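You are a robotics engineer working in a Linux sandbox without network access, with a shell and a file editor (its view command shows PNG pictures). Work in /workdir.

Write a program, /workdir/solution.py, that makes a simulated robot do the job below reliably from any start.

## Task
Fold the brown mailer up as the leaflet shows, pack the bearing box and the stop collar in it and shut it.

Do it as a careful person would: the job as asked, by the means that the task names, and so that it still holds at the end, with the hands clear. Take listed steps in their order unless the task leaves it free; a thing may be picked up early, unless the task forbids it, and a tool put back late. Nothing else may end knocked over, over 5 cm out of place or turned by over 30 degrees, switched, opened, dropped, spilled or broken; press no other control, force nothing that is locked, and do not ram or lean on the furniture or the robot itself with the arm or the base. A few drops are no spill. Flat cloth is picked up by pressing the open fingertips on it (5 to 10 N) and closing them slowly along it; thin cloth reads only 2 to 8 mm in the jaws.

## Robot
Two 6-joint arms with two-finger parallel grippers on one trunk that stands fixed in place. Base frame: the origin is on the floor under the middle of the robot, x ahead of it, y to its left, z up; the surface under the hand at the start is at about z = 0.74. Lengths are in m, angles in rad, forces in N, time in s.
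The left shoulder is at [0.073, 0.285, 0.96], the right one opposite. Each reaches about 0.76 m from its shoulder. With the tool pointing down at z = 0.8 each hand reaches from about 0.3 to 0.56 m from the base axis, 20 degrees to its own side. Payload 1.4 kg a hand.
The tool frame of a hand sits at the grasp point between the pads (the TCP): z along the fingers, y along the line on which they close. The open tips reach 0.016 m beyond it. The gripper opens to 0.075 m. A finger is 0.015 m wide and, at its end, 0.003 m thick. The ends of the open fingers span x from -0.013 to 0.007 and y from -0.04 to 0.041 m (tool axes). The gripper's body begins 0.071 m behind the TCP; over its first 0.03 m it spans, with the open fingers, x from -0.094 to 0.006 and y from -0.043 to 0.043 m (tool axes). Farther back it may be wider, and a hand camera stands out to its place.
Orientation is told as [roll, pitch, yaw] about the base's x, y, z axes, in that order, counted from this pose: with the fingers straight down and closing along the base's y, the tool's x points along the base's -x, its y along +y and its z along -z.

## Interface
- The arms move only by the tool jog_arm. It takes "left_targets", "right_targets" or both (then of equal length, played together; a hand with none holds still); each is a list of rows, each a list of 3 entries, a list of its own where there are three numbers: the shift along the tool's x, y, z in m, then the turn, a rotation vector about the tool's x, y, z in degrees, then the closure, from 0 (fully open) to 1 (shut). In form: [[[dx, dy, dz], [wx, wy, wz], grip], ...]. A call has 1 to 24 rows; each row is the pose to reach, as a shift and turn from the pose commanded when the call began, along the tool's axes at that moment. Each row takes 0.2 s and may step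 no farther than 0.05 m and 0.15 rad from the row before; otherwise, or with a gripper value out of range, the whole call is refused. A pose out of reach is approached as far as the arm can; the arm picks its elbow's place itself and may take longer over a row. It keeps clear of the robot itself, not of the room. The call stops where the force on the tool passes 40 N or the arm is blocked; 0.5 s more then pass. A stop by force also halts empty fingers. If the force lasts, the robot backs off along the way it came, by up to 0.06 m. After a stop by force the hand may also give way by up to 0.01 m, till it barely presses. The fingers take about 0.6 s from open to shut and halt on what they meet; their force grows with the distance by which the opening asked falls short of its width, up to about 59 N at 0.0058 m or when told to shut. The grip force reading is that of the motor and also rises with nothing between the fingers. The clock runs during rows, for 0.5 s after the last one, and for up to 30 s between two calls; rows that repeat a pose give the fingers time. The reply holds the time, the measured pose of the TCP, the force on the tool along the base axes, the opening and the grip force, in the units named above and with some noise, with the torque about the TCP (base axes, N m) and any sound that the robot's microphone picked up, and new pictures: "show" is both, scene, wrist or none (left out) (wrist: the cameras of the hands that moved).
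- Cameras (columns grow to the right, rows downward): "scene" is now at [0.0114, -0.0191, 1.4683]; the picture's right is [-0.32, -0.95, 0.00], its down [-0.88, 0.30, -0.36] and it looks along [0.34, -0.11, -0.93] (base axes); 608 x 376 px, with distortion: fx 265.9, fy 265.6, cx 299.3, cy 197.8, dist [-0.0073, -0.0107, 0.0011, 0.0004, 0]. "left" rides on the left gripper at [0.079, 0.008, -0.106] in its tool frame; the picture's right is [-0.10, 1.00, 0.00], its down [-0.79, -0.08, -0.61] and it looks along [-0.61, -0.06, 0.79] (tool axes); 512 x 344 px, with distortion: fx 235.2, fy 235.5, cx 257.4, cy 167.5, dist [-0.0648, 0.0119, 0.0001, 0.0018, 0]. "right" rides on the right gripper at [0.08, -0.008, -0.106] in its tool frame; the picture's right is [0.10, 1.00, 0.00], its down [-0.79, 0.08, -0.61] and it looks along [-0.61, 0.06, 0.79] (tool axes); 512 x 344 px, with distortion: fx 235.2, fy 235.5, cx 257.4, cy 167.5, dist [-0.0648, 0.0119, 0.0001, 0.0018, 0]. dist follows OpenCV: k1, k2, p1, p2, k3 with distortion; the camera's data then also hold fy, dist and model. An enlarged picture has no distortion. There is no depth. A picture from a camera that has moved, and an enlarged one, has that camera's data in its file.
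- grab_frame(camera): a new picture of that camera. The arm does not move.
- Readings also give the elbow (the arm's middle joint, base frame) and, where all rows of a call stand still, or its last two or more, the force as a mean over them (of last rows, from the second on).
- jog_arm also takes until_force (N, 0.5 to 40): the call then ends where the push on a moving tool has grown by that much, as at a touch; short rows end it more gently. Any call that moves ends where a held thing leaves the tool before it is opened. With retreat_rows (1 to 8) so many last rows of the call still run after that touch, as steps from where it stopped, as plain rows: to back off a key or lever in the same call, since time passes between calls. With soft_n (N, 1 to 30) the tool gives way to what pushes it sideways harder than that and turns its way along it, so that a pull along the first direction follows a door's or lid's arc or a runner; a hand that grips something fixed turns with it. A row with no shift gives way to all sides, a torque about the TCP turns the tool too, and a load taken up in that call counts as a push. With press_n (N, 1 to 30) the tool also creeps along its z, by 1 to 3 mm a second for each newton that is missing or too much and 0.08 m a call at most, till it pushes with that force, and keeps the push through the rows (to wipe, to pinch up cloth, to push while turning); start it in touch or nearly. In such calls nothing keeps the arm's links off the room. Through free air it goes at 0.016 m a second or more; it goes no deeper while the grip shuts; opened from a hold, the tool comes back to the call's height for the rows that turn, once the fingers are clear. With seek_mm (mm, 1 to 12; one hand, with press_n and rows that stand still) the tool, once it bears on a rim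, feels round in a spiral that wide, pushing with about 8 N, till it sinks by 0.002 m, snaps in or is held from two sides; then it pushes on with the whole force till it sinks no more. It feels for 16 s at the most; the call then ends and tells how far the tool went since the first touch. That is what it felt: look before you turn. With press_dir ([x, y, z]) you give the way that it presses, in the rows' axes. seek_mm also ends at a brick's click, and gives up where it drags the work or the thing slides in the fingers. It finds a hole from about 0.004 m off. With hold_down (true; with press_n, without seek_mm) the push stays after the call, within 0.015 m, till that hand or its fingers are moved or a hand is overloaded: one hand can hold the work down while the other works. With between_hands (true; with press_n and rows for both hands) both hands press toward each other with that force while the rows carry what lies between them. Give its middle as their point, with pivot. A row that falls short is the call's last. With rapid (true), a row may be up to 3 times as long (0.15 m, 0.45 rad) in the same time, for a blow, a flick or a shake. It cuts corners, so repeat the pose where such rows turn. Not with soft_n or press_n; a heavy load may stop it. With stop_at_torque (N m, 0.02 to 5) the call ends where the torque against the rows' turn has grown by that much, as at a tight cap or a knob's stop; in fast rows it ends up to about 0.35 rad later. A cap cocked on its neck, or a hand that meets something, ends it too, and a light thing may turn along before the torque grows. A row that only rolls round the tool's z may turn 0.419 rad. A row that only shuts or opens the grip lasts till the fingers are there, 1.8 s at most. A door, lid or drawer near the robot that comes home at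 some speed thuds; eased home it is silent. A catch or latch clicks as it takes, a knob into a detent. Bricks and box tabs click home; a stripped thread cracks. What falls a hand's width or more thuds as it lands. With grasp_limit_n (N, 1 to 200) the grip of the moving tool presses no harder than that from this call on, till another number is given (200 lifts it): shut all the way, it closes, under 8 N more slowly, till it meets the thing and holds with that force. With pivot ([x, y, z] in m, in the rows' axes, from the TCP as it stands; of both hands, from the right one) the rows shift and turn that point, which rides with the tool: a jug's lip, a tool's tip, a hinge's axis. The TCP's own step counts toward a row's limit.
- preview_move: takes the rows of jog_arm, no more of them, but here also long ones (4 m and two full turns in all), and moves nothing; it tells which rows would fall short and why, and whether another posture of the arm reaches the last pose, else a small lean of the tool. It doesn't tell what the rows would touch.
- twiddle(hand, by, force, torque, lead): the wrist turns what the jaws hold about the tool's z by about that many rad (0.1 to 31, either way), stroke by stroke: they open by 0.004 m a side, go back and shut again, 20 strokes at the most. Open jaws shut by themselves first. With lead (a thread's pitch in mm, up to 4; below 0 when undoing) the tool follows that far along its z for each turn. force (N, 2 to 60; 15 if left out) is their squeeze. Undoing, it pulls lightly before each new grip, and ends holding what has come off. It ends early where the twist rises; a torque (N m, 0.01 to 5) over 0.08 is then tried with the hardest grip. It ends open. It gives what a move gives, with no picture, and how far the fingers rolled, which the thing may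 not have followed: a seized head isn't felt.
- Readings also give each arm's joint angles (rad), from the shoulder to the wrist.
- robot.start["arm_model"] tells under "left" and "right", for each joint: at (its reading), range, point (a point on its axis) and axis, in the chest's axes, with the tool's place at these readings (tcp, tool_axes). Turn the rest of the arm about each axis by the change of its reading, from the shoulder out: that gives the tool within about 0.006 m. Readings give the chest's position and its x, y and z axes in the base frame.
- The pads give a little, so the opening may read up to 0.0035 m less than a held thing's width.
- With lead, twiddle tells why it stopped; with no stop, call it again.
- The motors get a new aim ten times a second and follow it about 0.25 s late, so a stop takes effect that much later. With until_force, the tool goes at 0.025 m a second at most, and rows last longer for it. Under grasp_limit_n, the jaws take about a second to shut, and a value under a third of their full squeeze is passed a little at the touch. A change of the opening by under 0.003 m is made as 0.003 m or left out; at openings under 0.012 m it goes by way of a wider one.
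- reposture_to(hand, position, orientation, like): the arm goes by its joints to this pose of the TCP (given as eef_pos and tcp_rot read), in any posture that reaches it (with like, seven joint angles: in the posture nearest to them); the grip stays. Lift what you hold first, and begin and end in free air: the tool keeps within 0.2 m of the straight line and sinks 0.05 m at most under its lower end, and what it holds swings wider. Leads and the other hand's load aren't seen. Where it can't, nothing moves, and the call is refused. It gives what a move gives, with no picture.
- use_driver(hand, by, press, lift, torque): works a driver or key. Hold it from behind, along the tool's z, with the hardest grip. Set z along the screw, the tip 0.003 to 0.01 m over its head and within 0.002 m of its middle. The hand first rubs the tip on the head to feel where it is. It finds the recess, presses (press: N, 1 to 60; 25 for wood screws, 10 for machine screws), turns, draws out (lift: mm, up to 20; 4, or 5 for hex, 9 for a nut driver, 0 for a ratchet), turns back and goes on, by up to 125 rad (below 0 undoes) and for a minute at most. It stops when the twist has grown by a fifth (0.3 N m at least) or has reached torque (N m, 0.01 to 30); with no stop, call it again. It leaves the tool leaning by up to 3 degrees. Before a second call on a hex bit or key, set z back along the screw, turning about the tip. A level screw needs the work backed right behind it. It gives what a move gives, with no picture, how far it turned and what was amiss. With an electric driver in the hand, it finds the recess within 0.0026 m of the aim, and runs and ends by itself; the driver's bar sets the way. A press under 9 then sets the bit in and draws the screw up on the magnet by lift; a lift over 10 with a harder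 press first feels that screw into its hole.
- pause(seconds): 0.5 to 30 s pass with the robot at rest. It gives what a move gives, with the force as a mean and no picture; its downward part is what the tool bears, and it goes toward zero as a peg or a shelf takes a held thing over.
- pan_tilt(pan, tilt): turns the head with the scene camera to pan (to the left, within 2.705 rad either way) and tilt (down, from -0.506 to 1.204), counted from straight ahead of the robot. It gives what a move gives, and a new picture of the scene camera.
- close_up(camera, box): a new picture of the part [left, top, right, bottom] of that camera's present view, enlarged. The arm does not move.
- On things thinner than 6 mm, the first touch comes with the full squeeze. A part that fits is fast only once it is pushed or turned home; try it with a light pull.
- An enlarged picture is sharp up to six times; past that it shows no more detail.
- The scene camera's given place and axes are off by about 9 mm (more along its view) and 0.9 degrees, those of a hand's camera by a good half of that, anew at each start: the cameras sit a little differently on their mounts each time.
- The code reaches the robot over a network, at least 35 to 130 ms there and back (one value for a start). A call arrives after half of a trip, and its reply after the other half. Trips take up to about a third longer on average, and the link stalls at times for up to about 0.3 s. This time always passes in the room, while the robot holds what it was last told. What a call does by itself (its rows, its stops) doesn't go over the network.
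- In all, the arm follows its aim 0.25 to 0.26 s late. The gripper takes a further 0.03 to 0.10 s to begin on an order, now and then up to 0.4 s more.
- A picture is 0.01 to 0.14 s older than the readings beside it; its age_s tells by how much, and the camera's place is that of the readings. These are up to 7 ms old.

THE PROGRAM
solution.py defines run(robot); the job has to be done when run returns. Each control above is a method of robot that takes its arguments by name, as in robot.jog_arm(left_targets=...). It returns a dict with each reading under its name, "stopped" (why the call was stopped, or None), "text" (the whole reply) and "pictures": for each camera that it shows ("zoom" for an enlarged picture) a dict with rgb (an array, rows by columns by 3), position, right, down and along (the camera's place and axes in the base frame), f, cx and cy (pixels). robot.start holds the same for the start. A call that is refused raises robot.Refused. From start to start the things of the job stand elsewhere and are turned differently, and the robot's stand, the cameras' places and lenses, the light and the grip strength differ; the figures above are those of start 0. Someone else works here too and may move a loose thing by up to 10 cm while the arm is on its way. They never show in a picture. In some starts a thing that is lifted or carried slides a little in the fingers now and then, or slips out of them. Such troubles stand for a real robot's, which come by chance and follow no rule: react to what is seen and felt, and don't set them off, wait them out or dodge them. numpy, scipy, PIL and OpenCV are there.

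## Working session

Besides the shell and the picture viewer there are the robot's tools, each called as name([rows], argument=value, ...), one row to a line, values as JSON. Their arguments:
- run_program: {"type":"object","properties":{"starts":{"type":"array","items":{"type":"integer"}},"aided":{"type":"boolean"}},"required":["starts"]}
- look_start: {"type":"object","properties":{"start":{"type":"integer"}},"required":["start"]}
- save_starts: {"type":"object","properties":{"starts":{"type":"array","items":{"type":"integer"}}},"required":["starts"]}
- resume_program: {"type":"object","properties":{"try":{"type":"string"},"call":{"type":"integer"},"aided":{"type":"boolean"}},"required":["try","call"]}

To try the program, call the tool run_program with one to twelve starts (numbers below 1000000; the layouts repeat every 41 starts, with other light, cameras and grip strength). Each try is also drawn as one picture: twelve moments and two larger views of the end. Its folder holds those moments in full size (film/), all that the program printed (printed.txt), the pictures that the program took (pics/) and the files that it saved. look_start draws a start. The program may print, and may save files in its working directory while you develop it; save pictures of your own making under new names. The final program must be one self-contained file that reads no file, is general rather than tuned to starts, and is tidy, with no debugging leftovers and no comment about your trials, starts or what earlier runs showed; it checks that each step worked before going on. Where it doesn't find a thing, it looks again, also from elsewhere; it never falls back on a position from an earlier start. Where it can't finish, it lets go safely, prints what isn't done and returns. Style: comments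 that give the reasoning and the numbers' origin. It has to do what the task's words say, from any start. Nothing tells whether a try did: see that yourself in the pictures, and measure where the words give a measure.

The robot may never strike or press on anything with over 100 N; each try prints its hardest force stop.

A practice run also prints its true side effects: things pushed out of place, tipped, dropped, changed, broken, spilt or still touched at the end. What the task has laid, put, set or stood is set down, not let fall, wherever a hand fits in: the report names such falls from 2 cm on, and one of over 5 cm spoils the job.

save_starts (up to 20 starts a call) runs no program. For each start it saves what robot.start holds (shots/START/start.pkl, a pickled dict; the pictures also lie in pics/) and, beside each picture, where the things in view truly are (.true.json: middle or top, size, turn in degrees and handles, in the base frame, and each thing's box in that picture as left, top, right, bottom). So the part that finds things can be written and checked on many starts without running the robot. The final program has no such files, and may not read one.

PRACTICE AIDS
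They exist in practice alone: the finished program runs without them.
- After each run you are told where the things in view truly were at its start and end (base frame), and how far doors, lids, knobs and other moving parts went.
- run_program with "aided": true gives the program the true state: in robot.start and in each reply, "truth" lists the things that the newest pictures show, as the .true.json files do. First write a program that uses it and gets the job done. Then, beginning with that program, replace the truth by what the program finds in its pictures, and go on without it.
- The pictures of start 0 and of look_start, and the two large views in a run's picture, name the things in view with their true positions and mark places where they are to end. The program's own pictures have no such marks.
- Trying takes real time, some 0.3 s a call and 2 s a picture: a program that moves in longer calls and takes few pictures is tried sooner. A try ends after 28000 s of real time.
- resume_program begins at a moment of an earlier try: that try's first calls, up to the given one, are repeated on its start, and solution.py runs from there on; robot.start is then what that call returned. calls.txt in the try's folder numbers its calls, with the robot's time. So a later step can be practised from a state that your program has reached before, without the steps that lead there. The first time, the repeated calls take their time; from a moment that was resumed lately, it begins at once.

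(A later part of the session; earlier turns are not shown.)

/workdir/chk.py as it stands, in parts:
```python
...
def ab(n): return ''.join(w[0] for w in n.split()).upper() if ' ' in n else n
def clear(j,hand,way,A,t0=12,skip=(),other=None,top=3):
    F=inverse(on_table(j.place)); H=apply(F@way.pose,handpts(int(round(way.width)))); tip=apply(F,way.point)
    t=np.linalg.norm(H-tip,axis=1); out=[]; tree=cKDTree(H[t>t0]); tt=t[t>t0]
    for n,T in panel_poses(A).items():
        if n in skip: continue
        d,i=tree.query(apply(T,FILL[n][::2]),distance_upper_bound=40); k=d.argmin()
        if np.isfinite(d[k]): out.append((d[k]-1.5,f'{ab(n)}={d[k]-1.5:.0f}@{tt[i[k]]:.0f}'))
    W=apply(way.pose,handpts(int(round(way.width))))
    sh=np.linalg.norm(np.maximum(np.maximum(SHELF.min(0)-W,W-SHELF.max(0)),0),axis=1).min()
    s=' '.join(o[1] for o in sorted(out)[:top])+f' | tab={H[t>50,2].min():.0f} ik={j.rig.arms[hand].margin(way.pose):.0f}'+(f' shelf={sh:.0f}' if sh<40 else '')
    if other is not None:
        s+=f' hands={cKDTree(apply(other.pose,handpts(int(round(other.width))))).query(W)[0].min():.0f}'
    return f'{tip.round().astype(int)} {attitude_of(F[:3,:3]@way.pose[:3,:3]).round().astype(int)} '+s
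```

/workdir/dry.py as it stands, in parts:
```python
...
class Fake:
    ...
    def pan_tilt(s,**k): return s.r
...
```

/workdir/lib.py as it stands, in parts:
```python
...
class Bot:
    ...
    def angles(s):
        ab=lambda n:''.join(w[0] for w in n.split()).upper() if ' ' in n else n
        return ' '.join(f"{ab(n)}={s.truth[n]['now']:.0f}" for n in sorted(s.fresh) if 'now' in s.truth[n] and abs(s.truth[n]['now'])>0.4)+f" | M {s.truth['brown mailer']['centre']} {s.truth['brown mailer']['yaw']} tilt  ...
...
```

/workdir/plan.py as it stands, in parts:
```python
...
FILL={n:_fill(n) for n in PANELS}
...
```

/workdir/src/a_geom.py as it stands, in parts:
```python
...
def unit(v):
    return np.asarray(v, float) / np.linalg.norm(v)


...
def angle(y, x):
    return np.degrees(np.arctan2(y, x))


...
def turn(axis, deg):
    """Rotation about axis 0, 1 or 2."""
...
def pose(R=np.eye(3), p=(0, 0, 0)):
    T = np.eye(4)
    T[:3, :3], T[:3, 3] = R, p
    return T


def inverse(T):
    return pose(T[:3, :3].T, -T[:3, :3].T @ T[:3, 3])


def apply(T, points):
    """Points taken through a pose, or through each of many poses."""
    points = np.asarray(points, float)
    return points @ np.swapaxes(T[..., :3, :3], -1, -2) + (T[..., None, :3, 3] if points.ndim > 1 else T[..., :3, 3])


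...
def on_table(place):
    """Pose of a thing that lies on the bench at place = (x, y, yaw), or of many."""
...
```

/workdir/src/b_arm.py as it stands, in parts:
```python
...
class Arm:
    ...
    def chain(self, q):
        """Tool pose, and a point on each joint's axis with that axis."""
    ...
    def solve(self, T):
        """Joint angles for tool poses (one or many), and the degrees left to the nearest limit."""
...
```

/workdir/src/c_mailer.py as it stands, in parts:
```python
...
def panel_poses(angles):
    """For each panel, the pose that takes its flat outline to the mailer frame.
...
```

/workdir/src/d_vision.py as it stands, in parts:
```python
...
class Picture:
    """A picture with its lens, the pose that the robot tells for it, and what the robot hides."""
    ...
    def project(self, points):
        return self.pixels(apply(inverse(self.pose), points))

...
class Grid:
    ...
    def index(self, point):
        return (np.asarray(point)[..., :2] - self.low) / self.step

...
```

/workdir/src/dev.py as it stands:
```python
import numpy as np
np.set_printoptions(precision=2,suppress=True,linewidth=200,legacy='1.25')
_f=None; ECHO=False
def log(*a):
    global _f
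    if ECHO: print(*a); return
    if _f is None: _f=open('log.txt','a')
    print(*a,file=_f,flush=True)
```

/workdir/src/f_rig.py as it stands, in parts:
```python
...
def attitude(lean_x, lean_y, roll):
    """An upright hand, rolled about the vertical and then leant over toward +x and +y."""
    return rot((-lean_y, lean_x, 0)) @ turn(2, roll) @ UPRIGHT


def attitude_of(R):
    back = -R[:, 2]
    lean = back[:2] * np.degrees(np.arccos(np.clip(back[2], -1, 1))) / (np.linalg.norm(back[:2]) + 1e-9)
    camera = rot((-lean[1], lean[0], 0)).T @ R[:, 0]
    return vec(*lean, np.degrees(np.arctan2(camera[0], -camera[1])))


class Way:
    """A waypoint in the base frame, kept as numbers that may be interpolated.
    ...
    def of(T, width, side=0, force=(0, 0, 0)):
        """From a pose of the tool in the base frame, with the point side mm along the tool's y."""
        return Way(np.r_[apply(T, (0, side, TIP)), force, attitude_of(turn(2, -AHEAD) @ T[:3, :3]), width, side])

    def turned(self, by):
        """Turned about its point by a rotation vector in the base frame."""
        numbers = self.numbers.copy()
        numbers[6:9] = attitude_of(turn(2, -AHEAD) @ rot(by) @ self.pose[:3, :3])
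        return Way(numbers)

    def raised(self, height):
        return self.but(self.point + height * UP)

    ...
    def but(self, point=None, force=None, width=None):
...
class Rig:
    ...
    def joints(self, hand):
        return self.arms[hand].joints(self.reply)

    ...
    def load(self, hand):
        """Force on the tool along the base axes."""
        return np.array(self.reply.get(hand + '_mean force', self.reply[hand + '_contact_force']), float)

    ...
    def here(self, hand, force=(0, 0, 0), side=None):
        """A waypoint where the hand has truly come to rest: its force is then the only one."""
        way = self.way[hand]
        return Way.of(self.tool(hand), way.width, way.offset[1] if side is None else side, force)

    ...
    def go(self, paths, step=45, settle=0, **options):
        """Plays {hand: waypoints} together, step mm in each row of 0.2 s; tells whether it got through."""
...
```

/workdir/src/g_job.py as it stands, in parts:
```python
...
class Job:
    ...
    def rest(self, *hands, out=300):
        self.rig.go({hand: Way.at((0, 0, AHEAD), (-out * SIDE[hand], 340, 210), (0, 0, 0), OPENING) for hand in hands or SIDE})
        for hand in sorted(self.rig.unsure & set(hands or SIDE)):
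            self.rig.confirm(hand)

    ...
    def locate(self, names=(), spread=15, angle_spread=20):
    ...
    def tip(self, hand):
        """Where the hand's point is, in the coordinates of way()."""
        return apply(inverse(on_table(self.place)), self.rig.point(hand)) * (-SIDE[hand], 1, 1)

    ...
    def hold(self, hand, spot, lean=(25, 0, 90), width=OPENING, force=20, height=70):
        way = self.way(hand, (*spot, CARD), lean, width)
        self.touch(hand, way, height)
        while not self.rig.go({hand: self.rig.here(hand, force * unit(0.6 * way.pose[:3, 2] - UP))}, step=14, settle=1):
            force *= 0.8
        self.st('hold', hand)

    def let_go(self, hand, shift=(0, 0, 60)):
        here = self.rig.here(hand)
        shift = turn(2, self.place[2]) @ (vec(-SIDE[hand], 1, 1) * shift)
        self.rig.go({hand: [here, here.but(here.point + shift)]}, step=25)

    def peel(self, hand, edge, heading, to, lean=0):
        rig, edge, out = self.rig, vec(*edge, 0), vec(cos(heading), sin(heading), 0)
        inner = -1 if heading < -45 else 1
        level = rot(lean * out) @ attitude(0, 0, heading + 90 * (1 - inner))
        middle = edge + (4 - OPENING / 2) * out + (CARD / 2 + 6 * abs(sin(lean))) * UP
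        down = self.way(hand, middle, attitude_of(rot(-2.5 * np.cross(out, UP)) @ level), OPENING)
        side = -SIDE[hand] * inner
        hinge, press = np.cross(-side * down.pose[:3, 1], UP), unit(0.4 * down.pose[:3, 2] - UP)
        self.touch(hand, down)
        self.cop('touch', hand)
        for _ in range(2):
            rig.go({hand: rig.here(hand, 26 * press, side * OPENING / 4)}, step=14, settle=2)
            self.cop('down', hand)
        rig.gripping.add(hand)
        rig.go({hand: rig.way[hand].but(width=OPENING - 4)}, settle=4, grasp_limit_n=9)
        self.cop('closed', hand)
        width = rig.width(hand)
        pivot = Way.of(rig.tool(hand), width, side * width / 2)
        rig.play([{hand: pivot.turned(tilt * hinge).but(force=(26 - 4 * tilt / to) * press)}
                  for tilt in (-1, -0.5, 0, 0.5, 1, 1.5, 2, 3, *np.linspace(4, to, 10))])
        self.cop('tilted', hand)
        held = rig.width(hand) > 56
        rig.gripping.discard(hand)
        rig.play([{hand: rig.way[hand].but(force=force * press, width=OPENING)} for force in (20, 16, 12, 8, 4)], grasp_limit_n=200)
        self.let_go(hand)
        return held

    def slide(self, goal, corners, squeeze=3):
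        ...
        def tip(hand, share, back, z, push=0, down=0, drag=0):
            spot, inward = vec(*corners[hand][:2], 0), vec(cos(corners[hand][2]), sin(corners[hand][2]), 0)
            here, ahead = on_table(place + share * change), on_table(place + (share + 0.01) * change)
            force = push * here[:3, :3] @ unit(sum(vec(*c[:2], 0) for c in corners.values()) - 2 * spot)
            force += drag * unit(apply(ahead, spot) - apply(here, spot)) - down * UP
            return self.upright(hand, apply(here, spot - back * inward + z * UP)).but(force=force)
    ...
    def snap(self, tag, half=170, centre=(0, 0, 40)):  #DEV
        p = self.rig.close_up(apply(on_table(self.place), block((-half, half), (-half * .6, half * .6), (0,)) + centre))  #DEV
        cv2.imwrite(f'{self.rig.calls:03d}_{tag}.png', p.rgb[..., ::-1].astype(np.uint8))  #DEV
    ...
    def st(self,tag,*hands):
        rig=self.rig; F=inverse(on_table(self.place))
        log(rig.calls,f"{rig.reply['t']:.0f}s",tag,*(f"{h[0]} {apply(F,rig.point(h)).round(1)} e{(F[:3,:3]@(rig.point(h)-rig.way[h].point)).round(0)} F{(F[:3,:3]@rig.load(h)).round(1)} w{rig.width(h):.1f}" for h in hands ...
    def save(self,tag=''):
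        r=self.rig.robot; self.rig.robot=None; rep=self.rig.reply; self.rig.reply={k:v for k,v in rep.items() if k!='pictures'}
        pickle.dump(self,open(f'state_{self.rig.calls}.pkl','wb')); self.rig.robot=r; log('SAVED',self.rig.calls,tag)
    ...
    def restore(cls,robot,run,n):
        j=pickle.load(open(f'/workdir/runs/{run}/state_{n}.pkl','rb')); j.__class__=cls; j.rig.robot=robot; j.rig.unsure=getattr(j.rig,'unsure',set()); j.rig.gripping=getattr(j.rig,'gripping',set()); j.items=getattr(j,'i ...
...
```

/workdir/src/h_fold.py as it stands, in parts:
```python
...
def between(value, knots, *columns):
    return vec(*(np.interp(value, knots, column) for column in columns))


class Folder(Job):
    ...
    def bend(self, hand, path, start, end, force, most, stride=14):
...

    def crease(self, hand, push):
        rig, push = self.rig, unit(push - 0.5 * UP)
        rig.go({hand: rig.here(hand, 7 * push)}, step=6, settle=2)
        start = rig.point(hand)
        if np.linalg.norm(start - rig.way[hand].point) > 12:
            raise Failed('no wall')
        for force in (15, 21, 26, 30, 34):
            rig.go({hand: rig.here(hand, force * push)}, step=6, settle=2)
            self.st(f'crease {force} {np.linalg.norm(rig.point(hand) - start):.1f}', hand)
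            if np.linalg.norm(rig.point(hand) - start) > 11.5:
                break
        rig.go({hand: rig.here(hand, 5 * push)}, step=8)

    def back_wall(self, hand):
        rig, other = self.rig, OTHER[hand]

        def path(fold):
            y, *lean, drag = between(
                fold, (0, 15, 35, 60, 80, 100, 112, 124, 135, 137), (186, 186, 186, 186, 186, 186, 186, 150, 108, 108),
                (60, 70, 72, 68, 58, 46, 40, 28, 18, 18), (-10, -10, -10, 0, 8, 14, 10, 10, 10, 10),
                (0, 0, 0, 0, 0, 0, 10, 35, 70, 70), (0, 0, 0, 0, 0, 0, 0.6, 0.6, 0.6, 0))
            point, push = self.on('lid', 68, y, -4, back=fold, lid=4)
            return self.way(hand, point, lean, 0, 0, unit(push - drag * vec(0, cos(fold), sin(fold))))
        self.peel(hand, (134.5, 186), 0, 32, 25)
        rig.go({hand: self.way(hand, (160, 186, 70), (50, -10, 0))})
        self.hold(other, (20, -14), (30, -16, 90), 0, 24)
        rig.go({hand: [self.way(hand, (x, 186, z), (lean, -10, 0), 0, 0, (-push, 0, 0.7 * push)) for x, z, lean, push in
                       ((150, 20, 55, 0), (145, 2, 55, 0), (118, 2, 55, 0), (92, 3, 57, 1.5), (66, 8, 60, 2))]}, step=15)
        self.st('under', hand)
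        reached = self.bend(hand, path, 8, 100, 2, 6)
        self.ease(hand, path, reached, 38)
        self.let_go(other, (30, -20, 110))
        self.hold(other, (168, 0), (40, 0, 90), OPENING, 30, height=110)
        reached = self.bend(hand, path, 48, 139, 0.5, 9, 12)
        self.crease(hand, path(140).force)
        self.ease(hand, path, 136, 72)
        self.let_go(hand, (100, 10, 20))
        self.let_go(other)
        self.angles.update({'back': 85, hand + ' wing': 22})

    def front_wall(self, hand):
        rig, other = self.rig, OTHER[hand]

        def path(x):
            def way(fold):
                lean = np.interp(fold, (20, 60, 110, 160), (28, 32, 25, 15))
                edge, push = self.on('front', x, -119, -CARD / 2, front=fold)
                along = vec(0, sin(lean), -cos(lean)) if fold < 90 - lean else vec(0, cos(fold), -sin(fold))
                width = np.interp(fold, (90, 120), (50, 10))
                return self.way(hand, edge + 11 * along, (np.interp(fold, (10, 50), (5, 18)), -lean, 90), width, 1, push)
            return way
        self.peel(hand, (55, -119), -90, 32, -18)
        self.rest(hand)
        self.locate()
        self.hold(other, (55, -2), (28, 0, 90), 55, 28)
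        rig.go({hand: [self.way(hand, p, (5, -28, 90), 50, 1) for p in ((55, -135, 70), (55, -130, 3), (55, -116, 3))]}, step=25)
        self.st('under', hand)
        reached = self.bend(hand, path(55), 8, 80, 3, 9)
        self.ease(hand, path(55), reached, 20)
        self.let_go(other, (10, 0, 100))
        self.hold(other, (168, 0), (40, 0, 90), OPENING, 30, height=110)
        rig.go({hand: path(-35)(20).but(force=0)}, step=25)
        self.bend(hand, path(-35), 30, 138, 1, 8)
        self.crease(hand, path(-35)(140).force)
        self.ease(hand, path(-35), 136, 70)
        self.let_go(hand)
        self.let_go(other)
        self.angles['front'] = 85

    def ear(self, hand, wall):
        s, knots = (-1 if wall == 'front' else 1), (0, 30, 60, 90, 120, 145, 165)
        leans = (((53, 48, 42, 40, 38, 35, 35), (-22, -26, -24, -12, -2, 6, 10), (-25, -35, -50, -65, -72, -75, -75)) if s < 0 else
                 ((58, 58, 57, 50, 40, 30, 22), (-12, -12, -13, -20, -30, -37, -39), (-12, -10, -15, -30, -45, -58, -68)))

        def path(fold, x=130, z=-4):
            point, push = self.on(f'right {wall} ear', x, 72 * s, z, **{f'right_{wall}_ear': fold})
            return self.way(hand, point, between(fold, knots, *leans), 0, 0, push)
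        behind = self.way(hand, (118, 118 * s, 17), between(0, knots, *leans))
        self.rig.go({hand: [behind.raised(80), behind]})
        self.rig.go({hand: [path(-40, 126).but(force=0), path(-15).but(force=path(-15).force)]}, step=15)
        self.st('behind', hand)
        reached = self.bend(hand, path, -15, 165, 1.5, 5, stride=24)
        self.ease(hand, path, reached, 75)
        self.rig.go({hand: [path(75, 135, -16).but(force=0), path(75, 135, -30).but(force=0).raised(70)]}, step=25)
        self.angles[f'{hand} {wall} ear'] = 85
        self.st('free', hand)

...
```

```bash
cd /workdir; python3 - <<'E'
p='src/g_job.py'; s=open(p).read()
s=s.replace('''for force in (20, 16, 12, 8, 4)], grasp_limit_n=200)
        self.let_go(hand)
''','''for force in (20, 16, 12, 8, 4)], grasp_limit_n=200)
        rig.go({hand: [rig.here(hand).raised(8), down.raised(60)]}, step=25)
''')
open(p,'w').write(s)
p='src/h_fold.py'; s=open(p).read()
a=s.index("    def crease("); b=s.index("    def back_wall")
s=s[:a]+'''    def crease(self, hand, s):
        rig, force, first = self.rig, 7, None
        for _ in range(10):
            _, y, z = self.tip(hand)
            fold = angle(z, s * y - WALL_Y)
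            push = turn(2, self.place[2]) @ unit(vec(0, -s * sin(fold), cos(fold)) - 0.5 * UP)
            rig.go({hand: rig.here(hand, force * push)}, step=6, settle=2)
            _, y, z = self.tip(hand)
            fold = angle(z, s * y - WALL_Y)
            first = first or fold
            self.st(f'crease {force:.0f} {fold:.1f} {fold + (141 - first) / 2:.1f}', hand)
            if fold + (141 - first) / 2 > 156:
                break
            force = min(max(force + 2, 9 - rig.load(hand) @ push) if fold < first + 9 else force + 2, 36)
        rig.go({hand: rig.here(hand, 5 * push)}, step=8)

'''+s[b:]
s=s.replace("self.crease(hand, path(140).force)","self.crease(hand, 1)").replace("self.crease(hand, path(-35)(140).force)","self.crease(hand, -1)")
s=s.replace("reached = self.bend(hand, path, 8, 100, 2, 6)","reached = self.bend(hand, path, 8, 97, 2, 6)")
s=s.replace("(0, 0, 0, 0, 0, 0, 0.6, 0.6, 0.6, 0))","(0, 0, 0, 0.4, 0.4, 0.4, 0.6, 0.6, 0.6, 0))")
s=s.replace("reached = self.bend(hand, path, 48, 139, 0.5, 9, 12)","reached = self.bend(hand, path, 48, 134, 0.5, 6, 12)")
s=s.replace("self.peel(hand, (55, -119), -90, 32, -18)","self.peel(hand, (70, -119), -90, 26, -26)")
s=s.replace("self.way(hand, (118, 118 * s, 17)","self.way(hand, (110, 120 * s, 17)").replace("path(-40, 126).but(force=0)","path(-55, 122).but(force=0)")
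open(p,'w').write(s)
E
cat > solution.py <<'E'
import sys; sys.path.insert(0,'/workdir/src')
from h_fold import *
def run(robot):
    j=Folder.restore(robot,'030_start17',108); rig=j.rig; R,Lh='right','left'
    j.back_wall(R); j.rest(); j.locate(['back']); j.save()
    j.slide(vec(435,0,-90),{R:(146,-63,135),Lh:(-146,-63,45)}); j.rest(); j.locate(['back']); j.save()
    j.front_wall(R); j.rest(); j.angles.update({f'{h} {w} ear':-38 for h in SIDE for w in ('front','back')}); j.locate(['back','front']); j.snap('front'); j.save()
    for h in (R,Lh):
        j.hold(OTHER[h],(175,0),(30,0,90),75,26,height=100)
        j.ear(h,'back'); j.ear(h,'front')
        j.let_go(OTHER[h],(20,0,100))
    j.rest(); j.locate(); j.snap('ears'); j.save()
    robot.pan_tilt(pan=2.5,tilt=-0.5)
E
./dry.py 2>&1 | tail
```

```text
NEAR 121 {'table right': 10}
NEAR 223 {'shelf right': 7}
NEAR 251 {'shelf left': 1}
dry ok, t=480
```

```bash
cd /workdir; python3 - <<'E'
p='src/h_fold.py'; s=open(p).read()
s=s.replace('''        behind = self.way(hand, (110, 120 * s, 17), between(0, knots, *leans))
        self.rig.go({hand: [behind.raised(80), behind]})
''','''        self.rig.go({hand: [self.way(hand, point, between(0, knots, *leans)) for point in ((160, 118 * s, 62), (110, 118 * s, 17))]})
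''')
open(p,'w').write(s)
E
./dry.py 2>&1 | tail
```

```text
NEAR 121 {'table right': 10}
dry ok, t=480
```

resume_program(try="030_start17", call=108, aided=true)

```text
start 17: the program ran to its end; ended at 455 s after 156 calls; force stops 0; side effects: none; picture: runs/047_start17/film.png
truly, at the start (base frame, m): brown mailer middle [0.416, -0.052, 0.741], turned -105.0 degrees; bearing box middle [0.534, 0.222, 0.749], turned 45.0 degrees; brown mailer inside top [0.42, -0.053, 0.743], turned -105.0 degrees; stop collar middle [0.528, -0.239, 0.748], turned 26.0 degrees; brown mailer right inner wall middle [0.367, -0.24, 0.742], turned to -0.0 degrees (shut 90.0, open 0.0); brown mailer right wall top middle [0.376, -0.207, 0.742], turned to -0.0 degrees (shut 90.0, open 0.0); brown mailer right outer wall middle [0.385, -0.173, 0.742], turned to 0.0 degrees (shut 90.0, open 0.0); brown mailer right front ear middle [0.303, -0.141, 0.742], turned to 0.0 degrees (shut 90.0, open 0.0); brown mailer left inner wall middle [0.465, 0.136, 0.742], turned to 0.0 degrees (shut 90.0, open 0.0)
truly, at the end (base frame, m): brown mailer middle [0.503, -0.007, 0.741], turned -91.0 degrees; bearing box middle [0.431, 0.495, 0.749], turned 45.0 degrees; brown mailer inside top [0.507, -0.007, 0.743], turned -91.0 degrees; stop collar middle [0.423, -0.498, 0.748], turned 27.0 degrees; brown mailer right front ear middle [0.429, -0.12, 0.768], turned to 1.1 degrees (shut 90.0, open 0.0); brown mailer left front ear middle [0.435, 0.11, 0.768], turned to 1.4 degrees (shut 90.0, open 0.0); brown mailer right inner wall middle [0.499, -0.201, 0.742], turned to 0.4 degrees (shut 90.0, open 0.0); brown mailer left inner wall middle [0.507, 0.187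, 0.742], turned to 0.5 degrees (shut 90.0, open 0.0); brown mailer right wall top middle [0.5, -0.166, 0.742], turned to 0.1 degrees (shut 90.0, open 0.0); brown mailer left wall top middle [0.507, 0.153, 0.742], turned to -0.0 degrees (shut 90.0, open 0.0); brown mailer right lid wing middle [0.569, -0.112, 0.86], turned to 18.7 degrees (shut 90.0, open 0.0); brown mailer right outer wall middle [0.501, -0.132, 0.742], turned to 0.0 degrees (shut 90.0, open 0.0); brown mailer left outer wall middle [0.506, 0.118, 0.742], turned to 0.3 degrees (shut 90.0, open 0.0); brown mailer left lid wing middle [0.581, 0.097, 0.858], turned to -0.5 degrees (shut 90.0, open 0.0); brown mailer right back ear middle [0.577, -0.118, 0.769], turned to -36.6 degrees (shut 90.0, open 0.0); brown mailer front wall middle [0.431, -0.005, 0.768], turned to 59.5 degrees (shut 90.0, open 0.0)
truly, parts that move: brown mailer right inner wall turns from 90 (shut) to 0 (open) degrees: -0 at the start, -0 to 0.5 on the way, 0.4 at the end; brown mailer right wall top turns from 90 (shut) to 0 (open) degrees: -0 at the start, -0.3 to 0.5 on the way, 0.1 at the end; brown mailer right outer wall turns from 90 (shut) to 0 (open) degrees: 0 at the start, -0.7 to 0.5 on the way, 0 at the end; brown mailer right front ear turns from 90 (shut) to 0 (open) degrees: 0 at the start, -2.1 to 13.1 on the way, 1.1 at the end; brown mailer left inner wall turns from 90 (shut) to 0 (open) degrees: 0 at the start, 0 to 1.2 on the way, 0.5 at the end; brown mailer right back ear turns from 90 (shut) to 0 (open) degrees: 0.1 at the start, -73.8 to 0.1 on the way, -36.6 at the end; brown mailer left wall top turns from 90 (shut) to 0 (open) degrees: 0.2 at the start, -0.5 to 1.2 on the way, -0 at the end; brown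 mailer right lid wing turns from 90 (shut) to 0 (open) degrees: 0 at the start, 0 to 47 on the way, 18.7 at the end
```

```bash
cd /workdir; X='cop' ./rr 180 | sed -E 's/ (RLW|LLW|lid|TF)=-?[0-9]+//g' | awk '/crease|behind|free|SAVED|locate|peeled|under|STOP|NEAR|REACH|tilt/' | cut -c1-170; ./vv 2 0.9
```

```text
NEAR 121 {'table right': 10}
121 216s under r [75.3 194.9 10.6] e[9 9 3] F[3.2 -0.1 0.1] w0.0 | BW=3 M[343, -55, 741] -92.0
134 238s bend 59 f0.5 r [69.6 119.3 109.2] e[2 -1 -5] F[-0.6 0.1 -0.7] w0.0 | BW=64 LOW=1 LWT=1 M[342, -55, 747] -92.0 tilt 2
135 240s bend 69 f0.4 r [70.6 101.5 121.2] e[3 3 -3] F[0.7 2.6 -0.8] w0.0 | BW=75 LIW=1 LOW=1 LWT=1 M[342, -55, 749] -92.0 tilt 3
136 241s bend 79 f0.8 r [70.1 80.3 126.4] e[2 4 -3] F[0.5 -0.4 0.1] w0.0 | BW=84 LFE=1 LIW=1 LOW=1 LWT=1 M[342, -55, 748] -92.0 tilt 3
137 242s bend 85 f1.2 r [71.9 66.6 127] e[4 13 -4] F[0.9 5.1 -0.4] w0.0 | BW=90 LFE=2 LOW=2 M[340, -55, 746] -93.0 tilt 2
142 250s crease 7 129.4 135.2 r [68.2 18.2 46.7] e[1 -3 -4] F[-1.1 3.8 2.7] w0.0 | BW=137 LBE=-3 LFE=1 RBE=-3 M[340, -56, 742] -93.0
143 252s crease 13 136.1 141.9 r [72.6 12.9 42.1] e[4 -5 -5] F[-0.6 7.1 7.9] w0.0 | BW=143 LBE=-12 LFE=1 RBE=-12 M[338, -56, 742] -93.0
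144 254s crease 20 143.1 148.9 r [75.8 6.4 37.7] e[3 -6 -4] F[-1.2 8.2 13.3] w0.0 | BW=148 LBE=-24 LFE=1 RBE=-24 M[337, -56, 742] -94.0
145 256s crease 22 146.4 152.2 r [76.3 3.7 35.1] e[1 -3 -3] F[-1.3 8 17.2] w0.0 | BW=150 LBE=-32 RBE=-32 M[336, -56, 741] -94.0
146 257s crease 24 149.1 154.9 r [75.8 2.3 32.5] e[-0 -1 -3] F[-1.8 8.1 19.2] w0.0 | BW=153 LBE=-44 RBE=-44 M[336, -56, 741] -94.0
147 258s crease 26 156.6 162.4 r [77 -1.5 25.1] e[1 -4 -7] F[-1.8 7.5 19.7] w0.0 | BW=160 LBE=-67 RBE=-67 M[336, -56, 741] -94.0
locate [341.8 -56.2 -93.1 85.6] moved [-2.6 -4 1.9] 118 0.55 | BW=96 RBE=-38 M[336, -57, 742] -94.0
SAVED 153 
locate [449.8 2.6 -89.2 88.6] moved [14.8 2.6 0.8] 205 0.85 | LBE=-38 RBE=-38 RFE=1 M[445, 1, 742] -90.0
SAVED 159 
locate [449.3 2.4 -89.2] moved [-0.4 -0.1 -0.1] 96 0.4 | LBE=-38 RBE=-38 RFE=1 M[445, 1, 742] -90.0
173 317s under r [58.1 -117.6 5] e[3 -2 2] F[0.9 -0.4 1] w50.1 | BW=81 FW=7 LBE=-37 RFE=1 M[445, 1, 741] -90.0
STOP 194 stopped in row 3 (right hand): the held thing left the tool; the commanded pose is now the measured one
196 349s crease 7 156.5 148.7 r [-13.6 -9.6 20.4] e[11 2 -15] F[-0.3 -0.2 0.3] w10.1 | BW=81 FW=62 LBE=-37 RFE=1 M[508, -5, 741] -88.0
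197 352s crease 9 170.2 162.5 r [-5.9 -6 8.7] e[8 4 -12] F[0 -0.3 2.8] w9.2 | BW=81 FW=62 LBE=-37 RFE=1 M[505, -6, 741] -89.0
locate [441.5 -5.2 -88.9 90.4 85] moved [-7.8 -7.7 0.3] 16 0.06 | LBE=-37 RBE=-37 RFE=1 M[500, -7, 742] -91.0
SAVED 205 
210 374s behind r [127.7 67.1 11.3] e[0 -3 -6] F[-0.1 2.3 -1.4] w0.0 | BW=81 FW=60 RBE=-37 RFE=1 M[501, -7, 742] -91.0
219 386s free r [130.8 18.7 81.8] e[0 -2 -5] F[-0.1 -0.2 -1.2] w0.0 | FW=54 LBE=-37 RBE=-37 RFE=-2 M[501, -7, 742] -91.0
221 389s behind r [128 -67.1 15.8] e[0 5 0] F[-0.9 -0.9 0.5] w0.0 | FW=54 LBE=-37 RBE=-37 RFE=-2 M[501, -7, 742] -91.0
226 395s bend 109 f1.2 r [82.5 -26.4 20.2] e[-0 -8 -0] F[1.2 -1.3 -0.6] w0.0 | BW=81 FW=66 LBE=-37 LOW=1 RBE=-37 RFE=11 M[501, -7, 743] -91.0 tilt 1
232 403s free r [130.4 -25 85] e[-0 -3 -5] F[-0.9 -1 -2.2] w0.0 | FW=60 LBE=-37 RBE=-37 RFE=1 M[501, -7, 742] -91.0
238 418s behind l [-129.5 62.1 4.1] e[-2 -9 -13] F[-0.6 2.4 -0.9] w0.0 | FW=59 LBE=-37 RBE=-37 RFE=1 M[500, -6, 742] -90.0
248 431s free l [-132 15.4 73.4] e[-1 -5 -13] F[-0.2 2.4 -0.3] w0.0 | FW=46 LBE=-37 LFE=-2 RBE=-37 RFE=1 M[501, -6, 742] -90.0
250 435s behind l [-133.2 -73.6 6.8] e[-6 -2 -9] F[0.7 1 -1.3] w0.0 | BW=81 FW=46 LFE=-1 RBE=-37 RFE=1 M[501, -6, 742] -90.0
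259 446s free l [-132.7 -30.8 76.7] e[-2 -9 -13] F[-0.2 -0.3 -1.4] w0.0 | FW=60 LFE=1 RBE=-37 RFE=1 ROW=-1 M[504, -7, 742] -91.0
locate [443.2 -5.4 -89.1] moved [1.7 -0.1 -0.2] 11 0.04 | FW=60 LFE=1 RBE=-37 RFE=1 M[503, -7, 741] -91.0
SAVED 263 
```

```bash
cd /workdir; tr -s ' ' < runs/047_start17/log.txt | sed 's/\[ /[/g; s/ \]/]/g; s/\. / /g; s/\.\]/]/g' | awk '/SAVED 159/,/crease 7 156/' | sed -E 's/ (LLW|TF|RBE|LBE|RFE)=-?[0-9]+//g' | cut -c1-150
```

```text
SAVED 159 
161 touch cop 34 F [-0.9 -0 -5.4] tips [69.9 -120.3 2.6] [70.4 -45.9 6.3] w74.5 g 0.0 | BW=88 RLW=21 M[445, 1, 742] -90.0
162 down cop 30 F [-8.5 -5.1 -22.5] tips [71.3 -116.7 2.8] [72.3 -42.7 6.6] w74.1 g 0.0 | BW=88 RLW=21 M[445, 1, 741] -90.0
163 down cop 18 F [-8.7 -3.2 -23.1] tips [71.4 -118.3 2.7] [72.5 -44.3 5.9] w74.1 g 0.0 | BW=88 RLW=21 M[445, 1, 741] -90.0
164 closed cop -3 F [-9.2 -1.8 -23.5] tips [71.2 -119.2 2.6] [72.2 -46.5 5.1] w72.7 g 8.7 | BW=88 RLW=21 M[445, 1, 742] -90.0
165 tilted cop -51 F [-5.6 12 -19] tips [71 -115.2 35] [72.2 -53.8 7.8] w67.2 g 10.7 | BW=81 FW=28 lid=-2 RLW=20 M[445, 1, 742] -90.0
locate [449.3 2.4 -89.2] moved [-0.4 -0.1 -0.1] 96 0.4 | RLW=19 M[445, 1, 742] -90.0
172 313s hold l [-51.9 1.4 4.2] e[2 2 -0] F[-3.9 2.3 25.4] w55.0 | BW=81 FW=7 lid=-2 M[445, 1, 741] -90.0
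173 317s under r [58.1 -117.6 5] e[3 -2 2] F[0.9 -0.4 1] w50.1 | BW=81 FW=7 lid=-2 M[445, 1, 741] -90.0
174 318s bend 20 f3.0 r [55.6 -114.9 12.9] e[1 -5 -1] F[-0.3 -2.2 -1.5] w50.2 | BW=81 FW=15 lid=-2 M[445, 1, 741] -90.0
175 319s bend 27 f3.4 r [55.3 -112.7 21.1] e[0 -9 -4] F[-0.3 -3.5 -1.8] w50.4 | BW=81 FW=25 lid=-2 M[445, 1, 741] -90.0
176 321s bend 35 f4.6 r [56.9 -106.7 29] e[2 -8 -3] F[0 -4.3 -0.7] w50.4 | BW=80 FW=33 lid=-2 M[446, 1, 741] -89.0
177 322s bend 54 f5.6 r [56.2 -90.4 43.4] e[1 3 5] F[1 -4.8 1.7] w50.3 | BW=80 FW=53 lid=-2 M[446, 1, 741] -89.0
178 323s bend 75 f4.9 r [56.3 -72.1 52.3] e[1 5 4] F[0.4 -2.1 -3.1] w50.3 | BW=80 FW=73 lid=-2 M[446, 1, 741] -89.0
179 324s bend 83 f4.0 r [57.4 -64.7 53.8] e[2 -1 1] F[1.2 -5 -1.1] w50.3 | BW=80 FW=83 RLW=19 M[446, 1, 741] -89.0
184 334s hold l [-165.5 3 4.8] e[2 1 -2] F[-6 1.8 28.1] w74.7 | BW=80 FW=40 M[447, 0, 742] -89.0
186 337s bend 46 f1.0 r [-35.6 -94.1 35.1] e[-1 3 1] F[0.3 -0.8 0] w50.1 | BW=80 FW=45 lid=-2 RLW=19 M[447, 0, 742] -89.0
187 338s bend 56 f0.6 r [-37.6 -86 42.3] e[-3 -2 -3] F[-1.5 0 -0.2] w50.1 | BW=80 FW=53 LOW=-1 lid=-2 RLW=19 M[447, 0, 742] -89.0
188 338s bend 65 f1.2 r [-36.9 -80.1 47.7] e[-2 -5 -2] F[-0.6 -1.6 -2] w50.2 | BW=80 FW=62 LIW=1 LOW=-2 LWT=1 lid=-2 RLW=19 M[447, 0, 743] -89.0
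189 340s bend 72 f1.8 r [-35.6 -73.8 50.8] e[-1 -6 -1] F[0.4 -2.1 -1.5] w50.2 | BW=80 FW=70 LIW=1 LOW=-2 LWT=1 lid=-2 RLW=19 M[447, 0, 744] -89.0
190 340s bend 81 f2.7 r [-34.4 -66.2 52.2] e[1 -5 -1] F[1 -3.9 -0.4] w50.3 | BW=80 FW=78 LIW=1 LOW=-2 LWT=1 lid=-2 RLW=19 M[447, 0, 743] -89.0
191 342s bend 91 f3.3 r [-35.1 -56.9 52.9] e[-0 -3 -0] F[0.6 -4.1 0.3] w43.9 | BW=80 FW=88 LOW=-1 lid=-2 RLW=19 M[448, 0, 742] -89.0
192 343s bend 100 f3.8 r [-34.7 -48.9 51.4] e[0 -4 -0] F[0.3 -5 -0.6] w30.3 | BW=81 FW=99 lid=-2 RLW=19 M[448, 0, 742] -89.0
193 345s bend 113 f4.4 r [-33.9 -38 49] e[1 -1 -0] F[1.7 -5.5 1.8] w17.9 | BW=81 FW=110 lid=-2 RLW=19 M[448, 0, 742] -89.0
STOP 194 stopped in row 3 (right hand): the held thing left the tool; the commanded pose is now the measured one
194 346s bend 119 f4.5 r [-34 -31.8 48.7] e[1 -1 -1] F[1.6 -1.6 0.6] w10.3 | BW=81 FW=91 lid=-1 RLW=19 M[470, -3, 742] -92.0
195 347s bend 145 f5.5 r [-25 -11.2 35.8] e[10 11 -4] F[0.4 -1.8 1] w10.1 | BW=81 FW=70 lid=-1 M[504, -5, 742] -89.0
196 349s crease 7 156.5 148.7 r [-13.6 -9.6 20.4] e[11 2 -15] F[-0.3 -0.2 0.3] w10.1 | BW=81 FW=62 lid=-1 M[508, -5, 741] -88.0
```

```bash
cd /workdir; cat > p4.py <<'E'
from chk import *
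j=load('047_start17',159)
x,lean,tilt=70,-26,26
edge,heading=vec(x,-119,0),-90; out=vec(0,-1,0)
level = rot(lean * out) @ attitude(0, 0, heading + 180)
middle = edge + (4 - OPENING / 2) * out + (CARD / 2 + 6 * abs(sin(lean))) * UP
down = j.way('right', middle, attitude_of(rot(-2.5 * np.cross(out, UP)) @ level), OPENING)
side=-1; hinge=np.cross(-side * down.pose[:3, 1], UP)
w=Way.of(down.pose,75,side*37.5).turned(tilt*hinge)
a=j.rig.arms['right']; q=a.solve(w.pose)[0]; T,P,ax=a.chain(q); F=inverse(on_table(j.place))
print(q.round()); print(apply(F,P).round()); print((ax@F[:3,:3].T).round(2))
print(clear(j,'right',w,{'back':88,'lid':2,'right wing':22,'right back ear':-40},t0=30,skip=('base','front','right front ear','right outer')))
E
python3 p4.py; ls runs/047_start17/film | head -20; cat plan.py | head -24
```

```text
[ 27.  50.  84.  55. -33. -61.]
[[ 297. -394.  220.]
 [ 288. -376.  220.]
 [ 200. -194.  390.]
 [ 105.    1.  262.]
 [ 110.   -9.  189.]
 [ 110.   -9.  189.]]
[[ 0.    0.    1.  ]
 [-0.9  -0.44  0.  ]
 [-0.9  -0.44  0.  ]
 [-0.9  -0.44  0.  ]
 [ 0.43 -0.89  0.16]
 [-0.44 -0.36 -0.82]]
[ 70 -48   6] [27 22 85] RW=30@183 tuck=34@210 lid=36@126 | tab=34 ik=29
00_185s.png
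01_209s.png
02_221s.png
03_246s.png
04_275s.png
05_290s.png
06_323s.png
07_340s.png
08_381s.png
09_423s.png
10_446s.png
11_455s.png
import sys; sys.path.insert(0,'/workdir/src')
from f_rig import *
from scipy.ndimage import distance_transform_edt
from scipy.spatial import ConvexHull,cKDTree
def surf(S,d):
    H=ConvexHull(S); out=[]
    for t in H.simplices:
        a,b,c=S[t]; n=int(max(np.linalg.norm(b-a),np.linalg.norm(c-a),np.linalg.norm(c-b))/d*1.5)+1
        out+=[a+(b-a)*i/n+(c-a)*j/n for i in range(n+1) for j in range(n+1-i)]
    out=np.array(out); _,i=np.unique(np.round(out/d),axis=0,return_index=True); return out[i]
_H={}
def handpts(w):
    if w not in _H:
        S=hand_solids(w); _H[w]=np.vstack([surf(s,d) for s,d in zip(S,[4,4,6,8]*2+[9,14,10,10])]).astype(np.float32)
    return _H[w]
def _fill(n):
    P=np.array(PANELS[n][3],np.float32); g=Grid(P.min(0),P.max(0)+1,2); m=g.fill([P]).ravel()>0
    return np.column_stack([g.points[m],np.zeros(m.sum())])
FILL={n:_fill(n) for n in PANELS}
LO=vec(-260,-200,-6); RES=3.; SH=(174,170,85)
def field(A,skip=(),extra=None):
    P=np.vstack([apply(T,FILL[n]) for n,T in panel_poses(A).items() if n not in skip]+([extra] if extra is not None else []))
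    i=np.round((P-LO)/RES).astype(int); i=i[((i>=0)&(i<SH)).all(1)]; V=np.ones(SH,bool); V[tuple(i.T)]=False
    return (distance_transform_edt(V)*RES-1.5).astype(np.float32)
```

```bash
cd /workdir; python3 - <<'E'
import cv2
ims=[cv2.imread(f'runs/047_start17/film/{n}') for n in ('06_323s.png','07_340s.png')]
print(ims[0].shape)
import numpy as np
cv2.imwrite('v/m.png',np.hstack(ims))
E
```

```text
(400, 640, 3)
```

View /workdir/v/m.png

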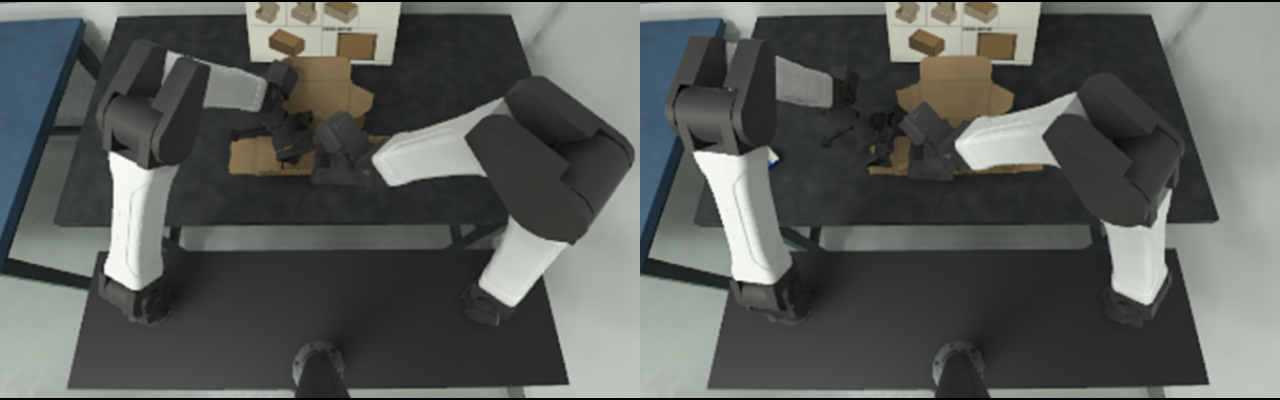

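```bash
cd /workdir; ls runs/047_start17/pics | head -20 | tr '\n' ' '; cat > p5.py <<'E'
from chk import *
j=load('047_start17',159); st=pickle.load(open('shots/17/start.pkl','rb'))
def circ(c,a,r):
    u=unit(np.cross(a,(.3,.2,1))); v=np.cross(a,u); return np.array([c+r*(cos(t)*u+sin(t)*v) for t in range(0,361,20)])
out=[]
for s in (17,3):
  st=pickle.load(open(f'shots/{s}/start.pkl','rb'))
  p=Picture(st['pictures']['scene']); p.pose=p.told; K=3; im=cv2.resize(np.ascontiguousarray(st['pictures']['scene']['rgb'][...,::-1]),None,fx=K,fy=K,interpolation=cv2.INTER_CUBIC)
  im=(255*(im/255.)**.6).astype(np.uint8)
  for h in SIDE:
    a=j.rig.arms[h]; T,P,ax=a.chain(a.joints(st))
    for c,x,r,col in ((P[4]-40*ax[4],ax[4],30,(0,0,255)),(P[4]-95*ax[4],ax[4],30,(0,255,0)),(P[3]+35*ax[3],ax[3],30,(255,0,0)),(P[3]-35*ax[3],ax[3],30,(255,0,0))):
        cv2.polylines(im,[((p.project(circ(c,x,r))+.5)*K).astype(np.int32)],False,col,1)
    c=((p.project(P[4:5])[0]+.5)*K).astype(int); cv2.circle(im,tuple(map(int,c)),3,(0,255,255),-1)
    out.append(cv2.copyMakeBorder(im,200,200,200,200,0)[c[1]+30:c[1]+330,c[0]+50:c[0]+350])
cv2.imwrite('v/m.png',np.hstack(out))
E
python3 p5.py
```

```text
141_zoom.json 141_zoom.png 192_zoom.json 192_zoom.png 199_zoom.json 199_zoom.png 211_zoom.json 211_zoom.png 249_zoom.json 249_zoom.png 250_zoom.json 250_zoom.png 311_zoom.json 311_zoom.png 312_zoom.json 312_zoom.png 313_scene.json 313_scene.png 
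```

View /workdir/v/m.png

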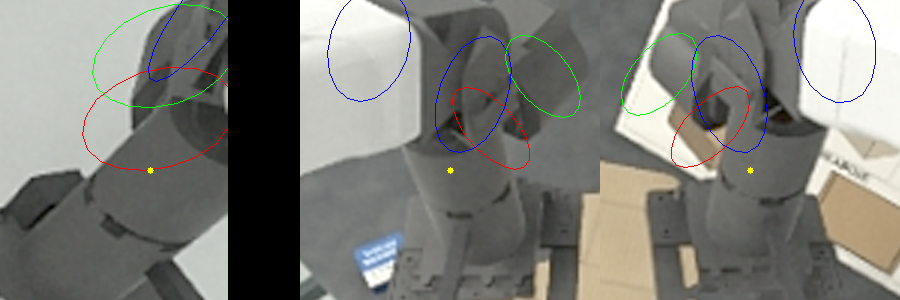

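```bash
cd /workdir
python3 - <<'E'
p='chk.py'; s=open(p).read()
s=s.replace("def clear(","""def motor(j,hand,way):
    a=j.rig.arms[hand]; T,P,ax=a.chain(a.solve(way.pose)[0])
    return np.array([P[4]-t*ax[4] for t in (0,25,50,72)]+[P[3]+t*ax[3] for t in (-15,15)]+[(P[3]+P[4])/2,P[3]+.15*(P[2]-P[3])])
def clear(""")
s=s.replace("    W=apply(way.pose,handpts","""    M=apply(F,motor(j,hand,way)); mm=min((np.linalg.norm(apply(T,FILL[n][::9])[:,None]-M,axis=-1).min()-36,n) for n,T in panel_poses(A).items())
    if mm[0]<40: out.append((mm[0],f'm:{ab(mm[1])}={mm[0]:.0f}'))
    W=apply(way.pose,handpts""")
open(p,'w').write(s)
E
cat > p4.py <<'E'
from chk import *
j=load('047_start17',159)
def peelway(hand,x,lean,tilt):
    edge,heading=vec(x,-119,0),-90; out=vec(0,-1,0)
    level = rot(lean * out) @ attitude(0, 0, heading + 180)
    middle = edge + (4 - OPENING / 2) * out + (CARD / 2 + 6 * abs(sin(lean))) * UP
    down = j.way(hand, middle, attitude_of(rot(-2.5 * np.cross(out, UP)) @ level), OPENING)
    side=SIDE[hand]; hinge=np.cross(-side * down.pose[:3, 1], UP)
    return Way.of(down.pose,75,side*37.5).turned(tilt*hinge)
for place in ((420,0,-90),(420,-80,-90),(420,-80,-70),(420,0,-120),(420,0,-135)):
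  j.place=vec(*place)
  for x,lean in ((75,-29),(-75,25),(-75,10)):
    print(place,x,lean,clear(j,'right',peelway('right',x,lean,30),{'back':92,'lid':2,'right wing':22,'right back ear':-40},t0=30,skip=('base','front','right front ear','right outer','left front ear','left outer')))
E
python3 p4.py
```

```text
(420, 0, -90) 75 -29 [ 75 -48   6] [30 25 83] m:RW=-22 RW=9@170 lid=22@126 | tab=35 ik=32
(420, 0, -90) -75 25 [-75 -48   6] [-26  26  96] LI=20@126 LT=20@98 lid=27@172 | tab=18 ik=-112
(420, 0, -90) -75 10 [-75 -48   4] [-10  27  92] m:LW=20 LW=22@183 lid=32@164 | tab=28 ik=-78
(420, -80, -90) 75 -29 [ 75 -48   6] [30 25 83] m:RW=-19 RW=9@170 lid=22@126 | tab=35 ik=28
(420, -80, -90) -75 25 [-75 -48   6] [-26  26  96] LI=20@126 LT=20@98 lid=27@172 | tab=18 ik=-56
(420, -80, -90) -75 10 [-75 -48   4] [-10  27  92] m:LW=12 LW=22@183 lid=32@164 | tab=28 ik=-28
(420, -80, -70) 75 -29 [ 75 -48   6] [30 25 83] m:RW=-19 RW=9@170 lid=22@126 | tab=35 ik=7
(420, -80, -70) -75 25 [-75 -48   6] [-26  26  96] LI=20@126 LT=20@98 lid=27@172 | tab=18 ik=-19
(420, -80, -70) -75 10 [-75 -48   4] [-10  27  92] m:LW=3 LW=22@183 lid=32@164 | tab=28 ik=-4
(420, 0, -120) 75 -29 [ 75 -48   6] [30 25 83] m:tuck=-25 RW=9@170 lid=22@126 | tab=35 ik=51
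(420, 0, -120) -75 25 [-75 -48   6] [-26  26  96] LI=20@126 LT=20@98 lid=27@172 | tab=18 ik=-155
(420, 0, -120) -75 10 [-75 -48   4] [-10  27  92] m:tuck=16 LW=22@183 lid=32@164 | tab=28 ik=-103
(420, 0, -135) 75 -29 [ 75 -48   6] [30 25 83] m:tuck=-3 RW=9@170 lid=22@126 | tab=35 ik=51
(420, 0, -135) -75 25 [-75 -48   6] [-26  26  96] m:tuck=12 LI=20@126 LT=20@98 | tab=18 ik=-162
(420, 0, -135) -75 10 [-75 -48   4] [-10  27  92] m:tuck=2 LW=22@183 lid=32@164 | tab=28 ik=-104
```

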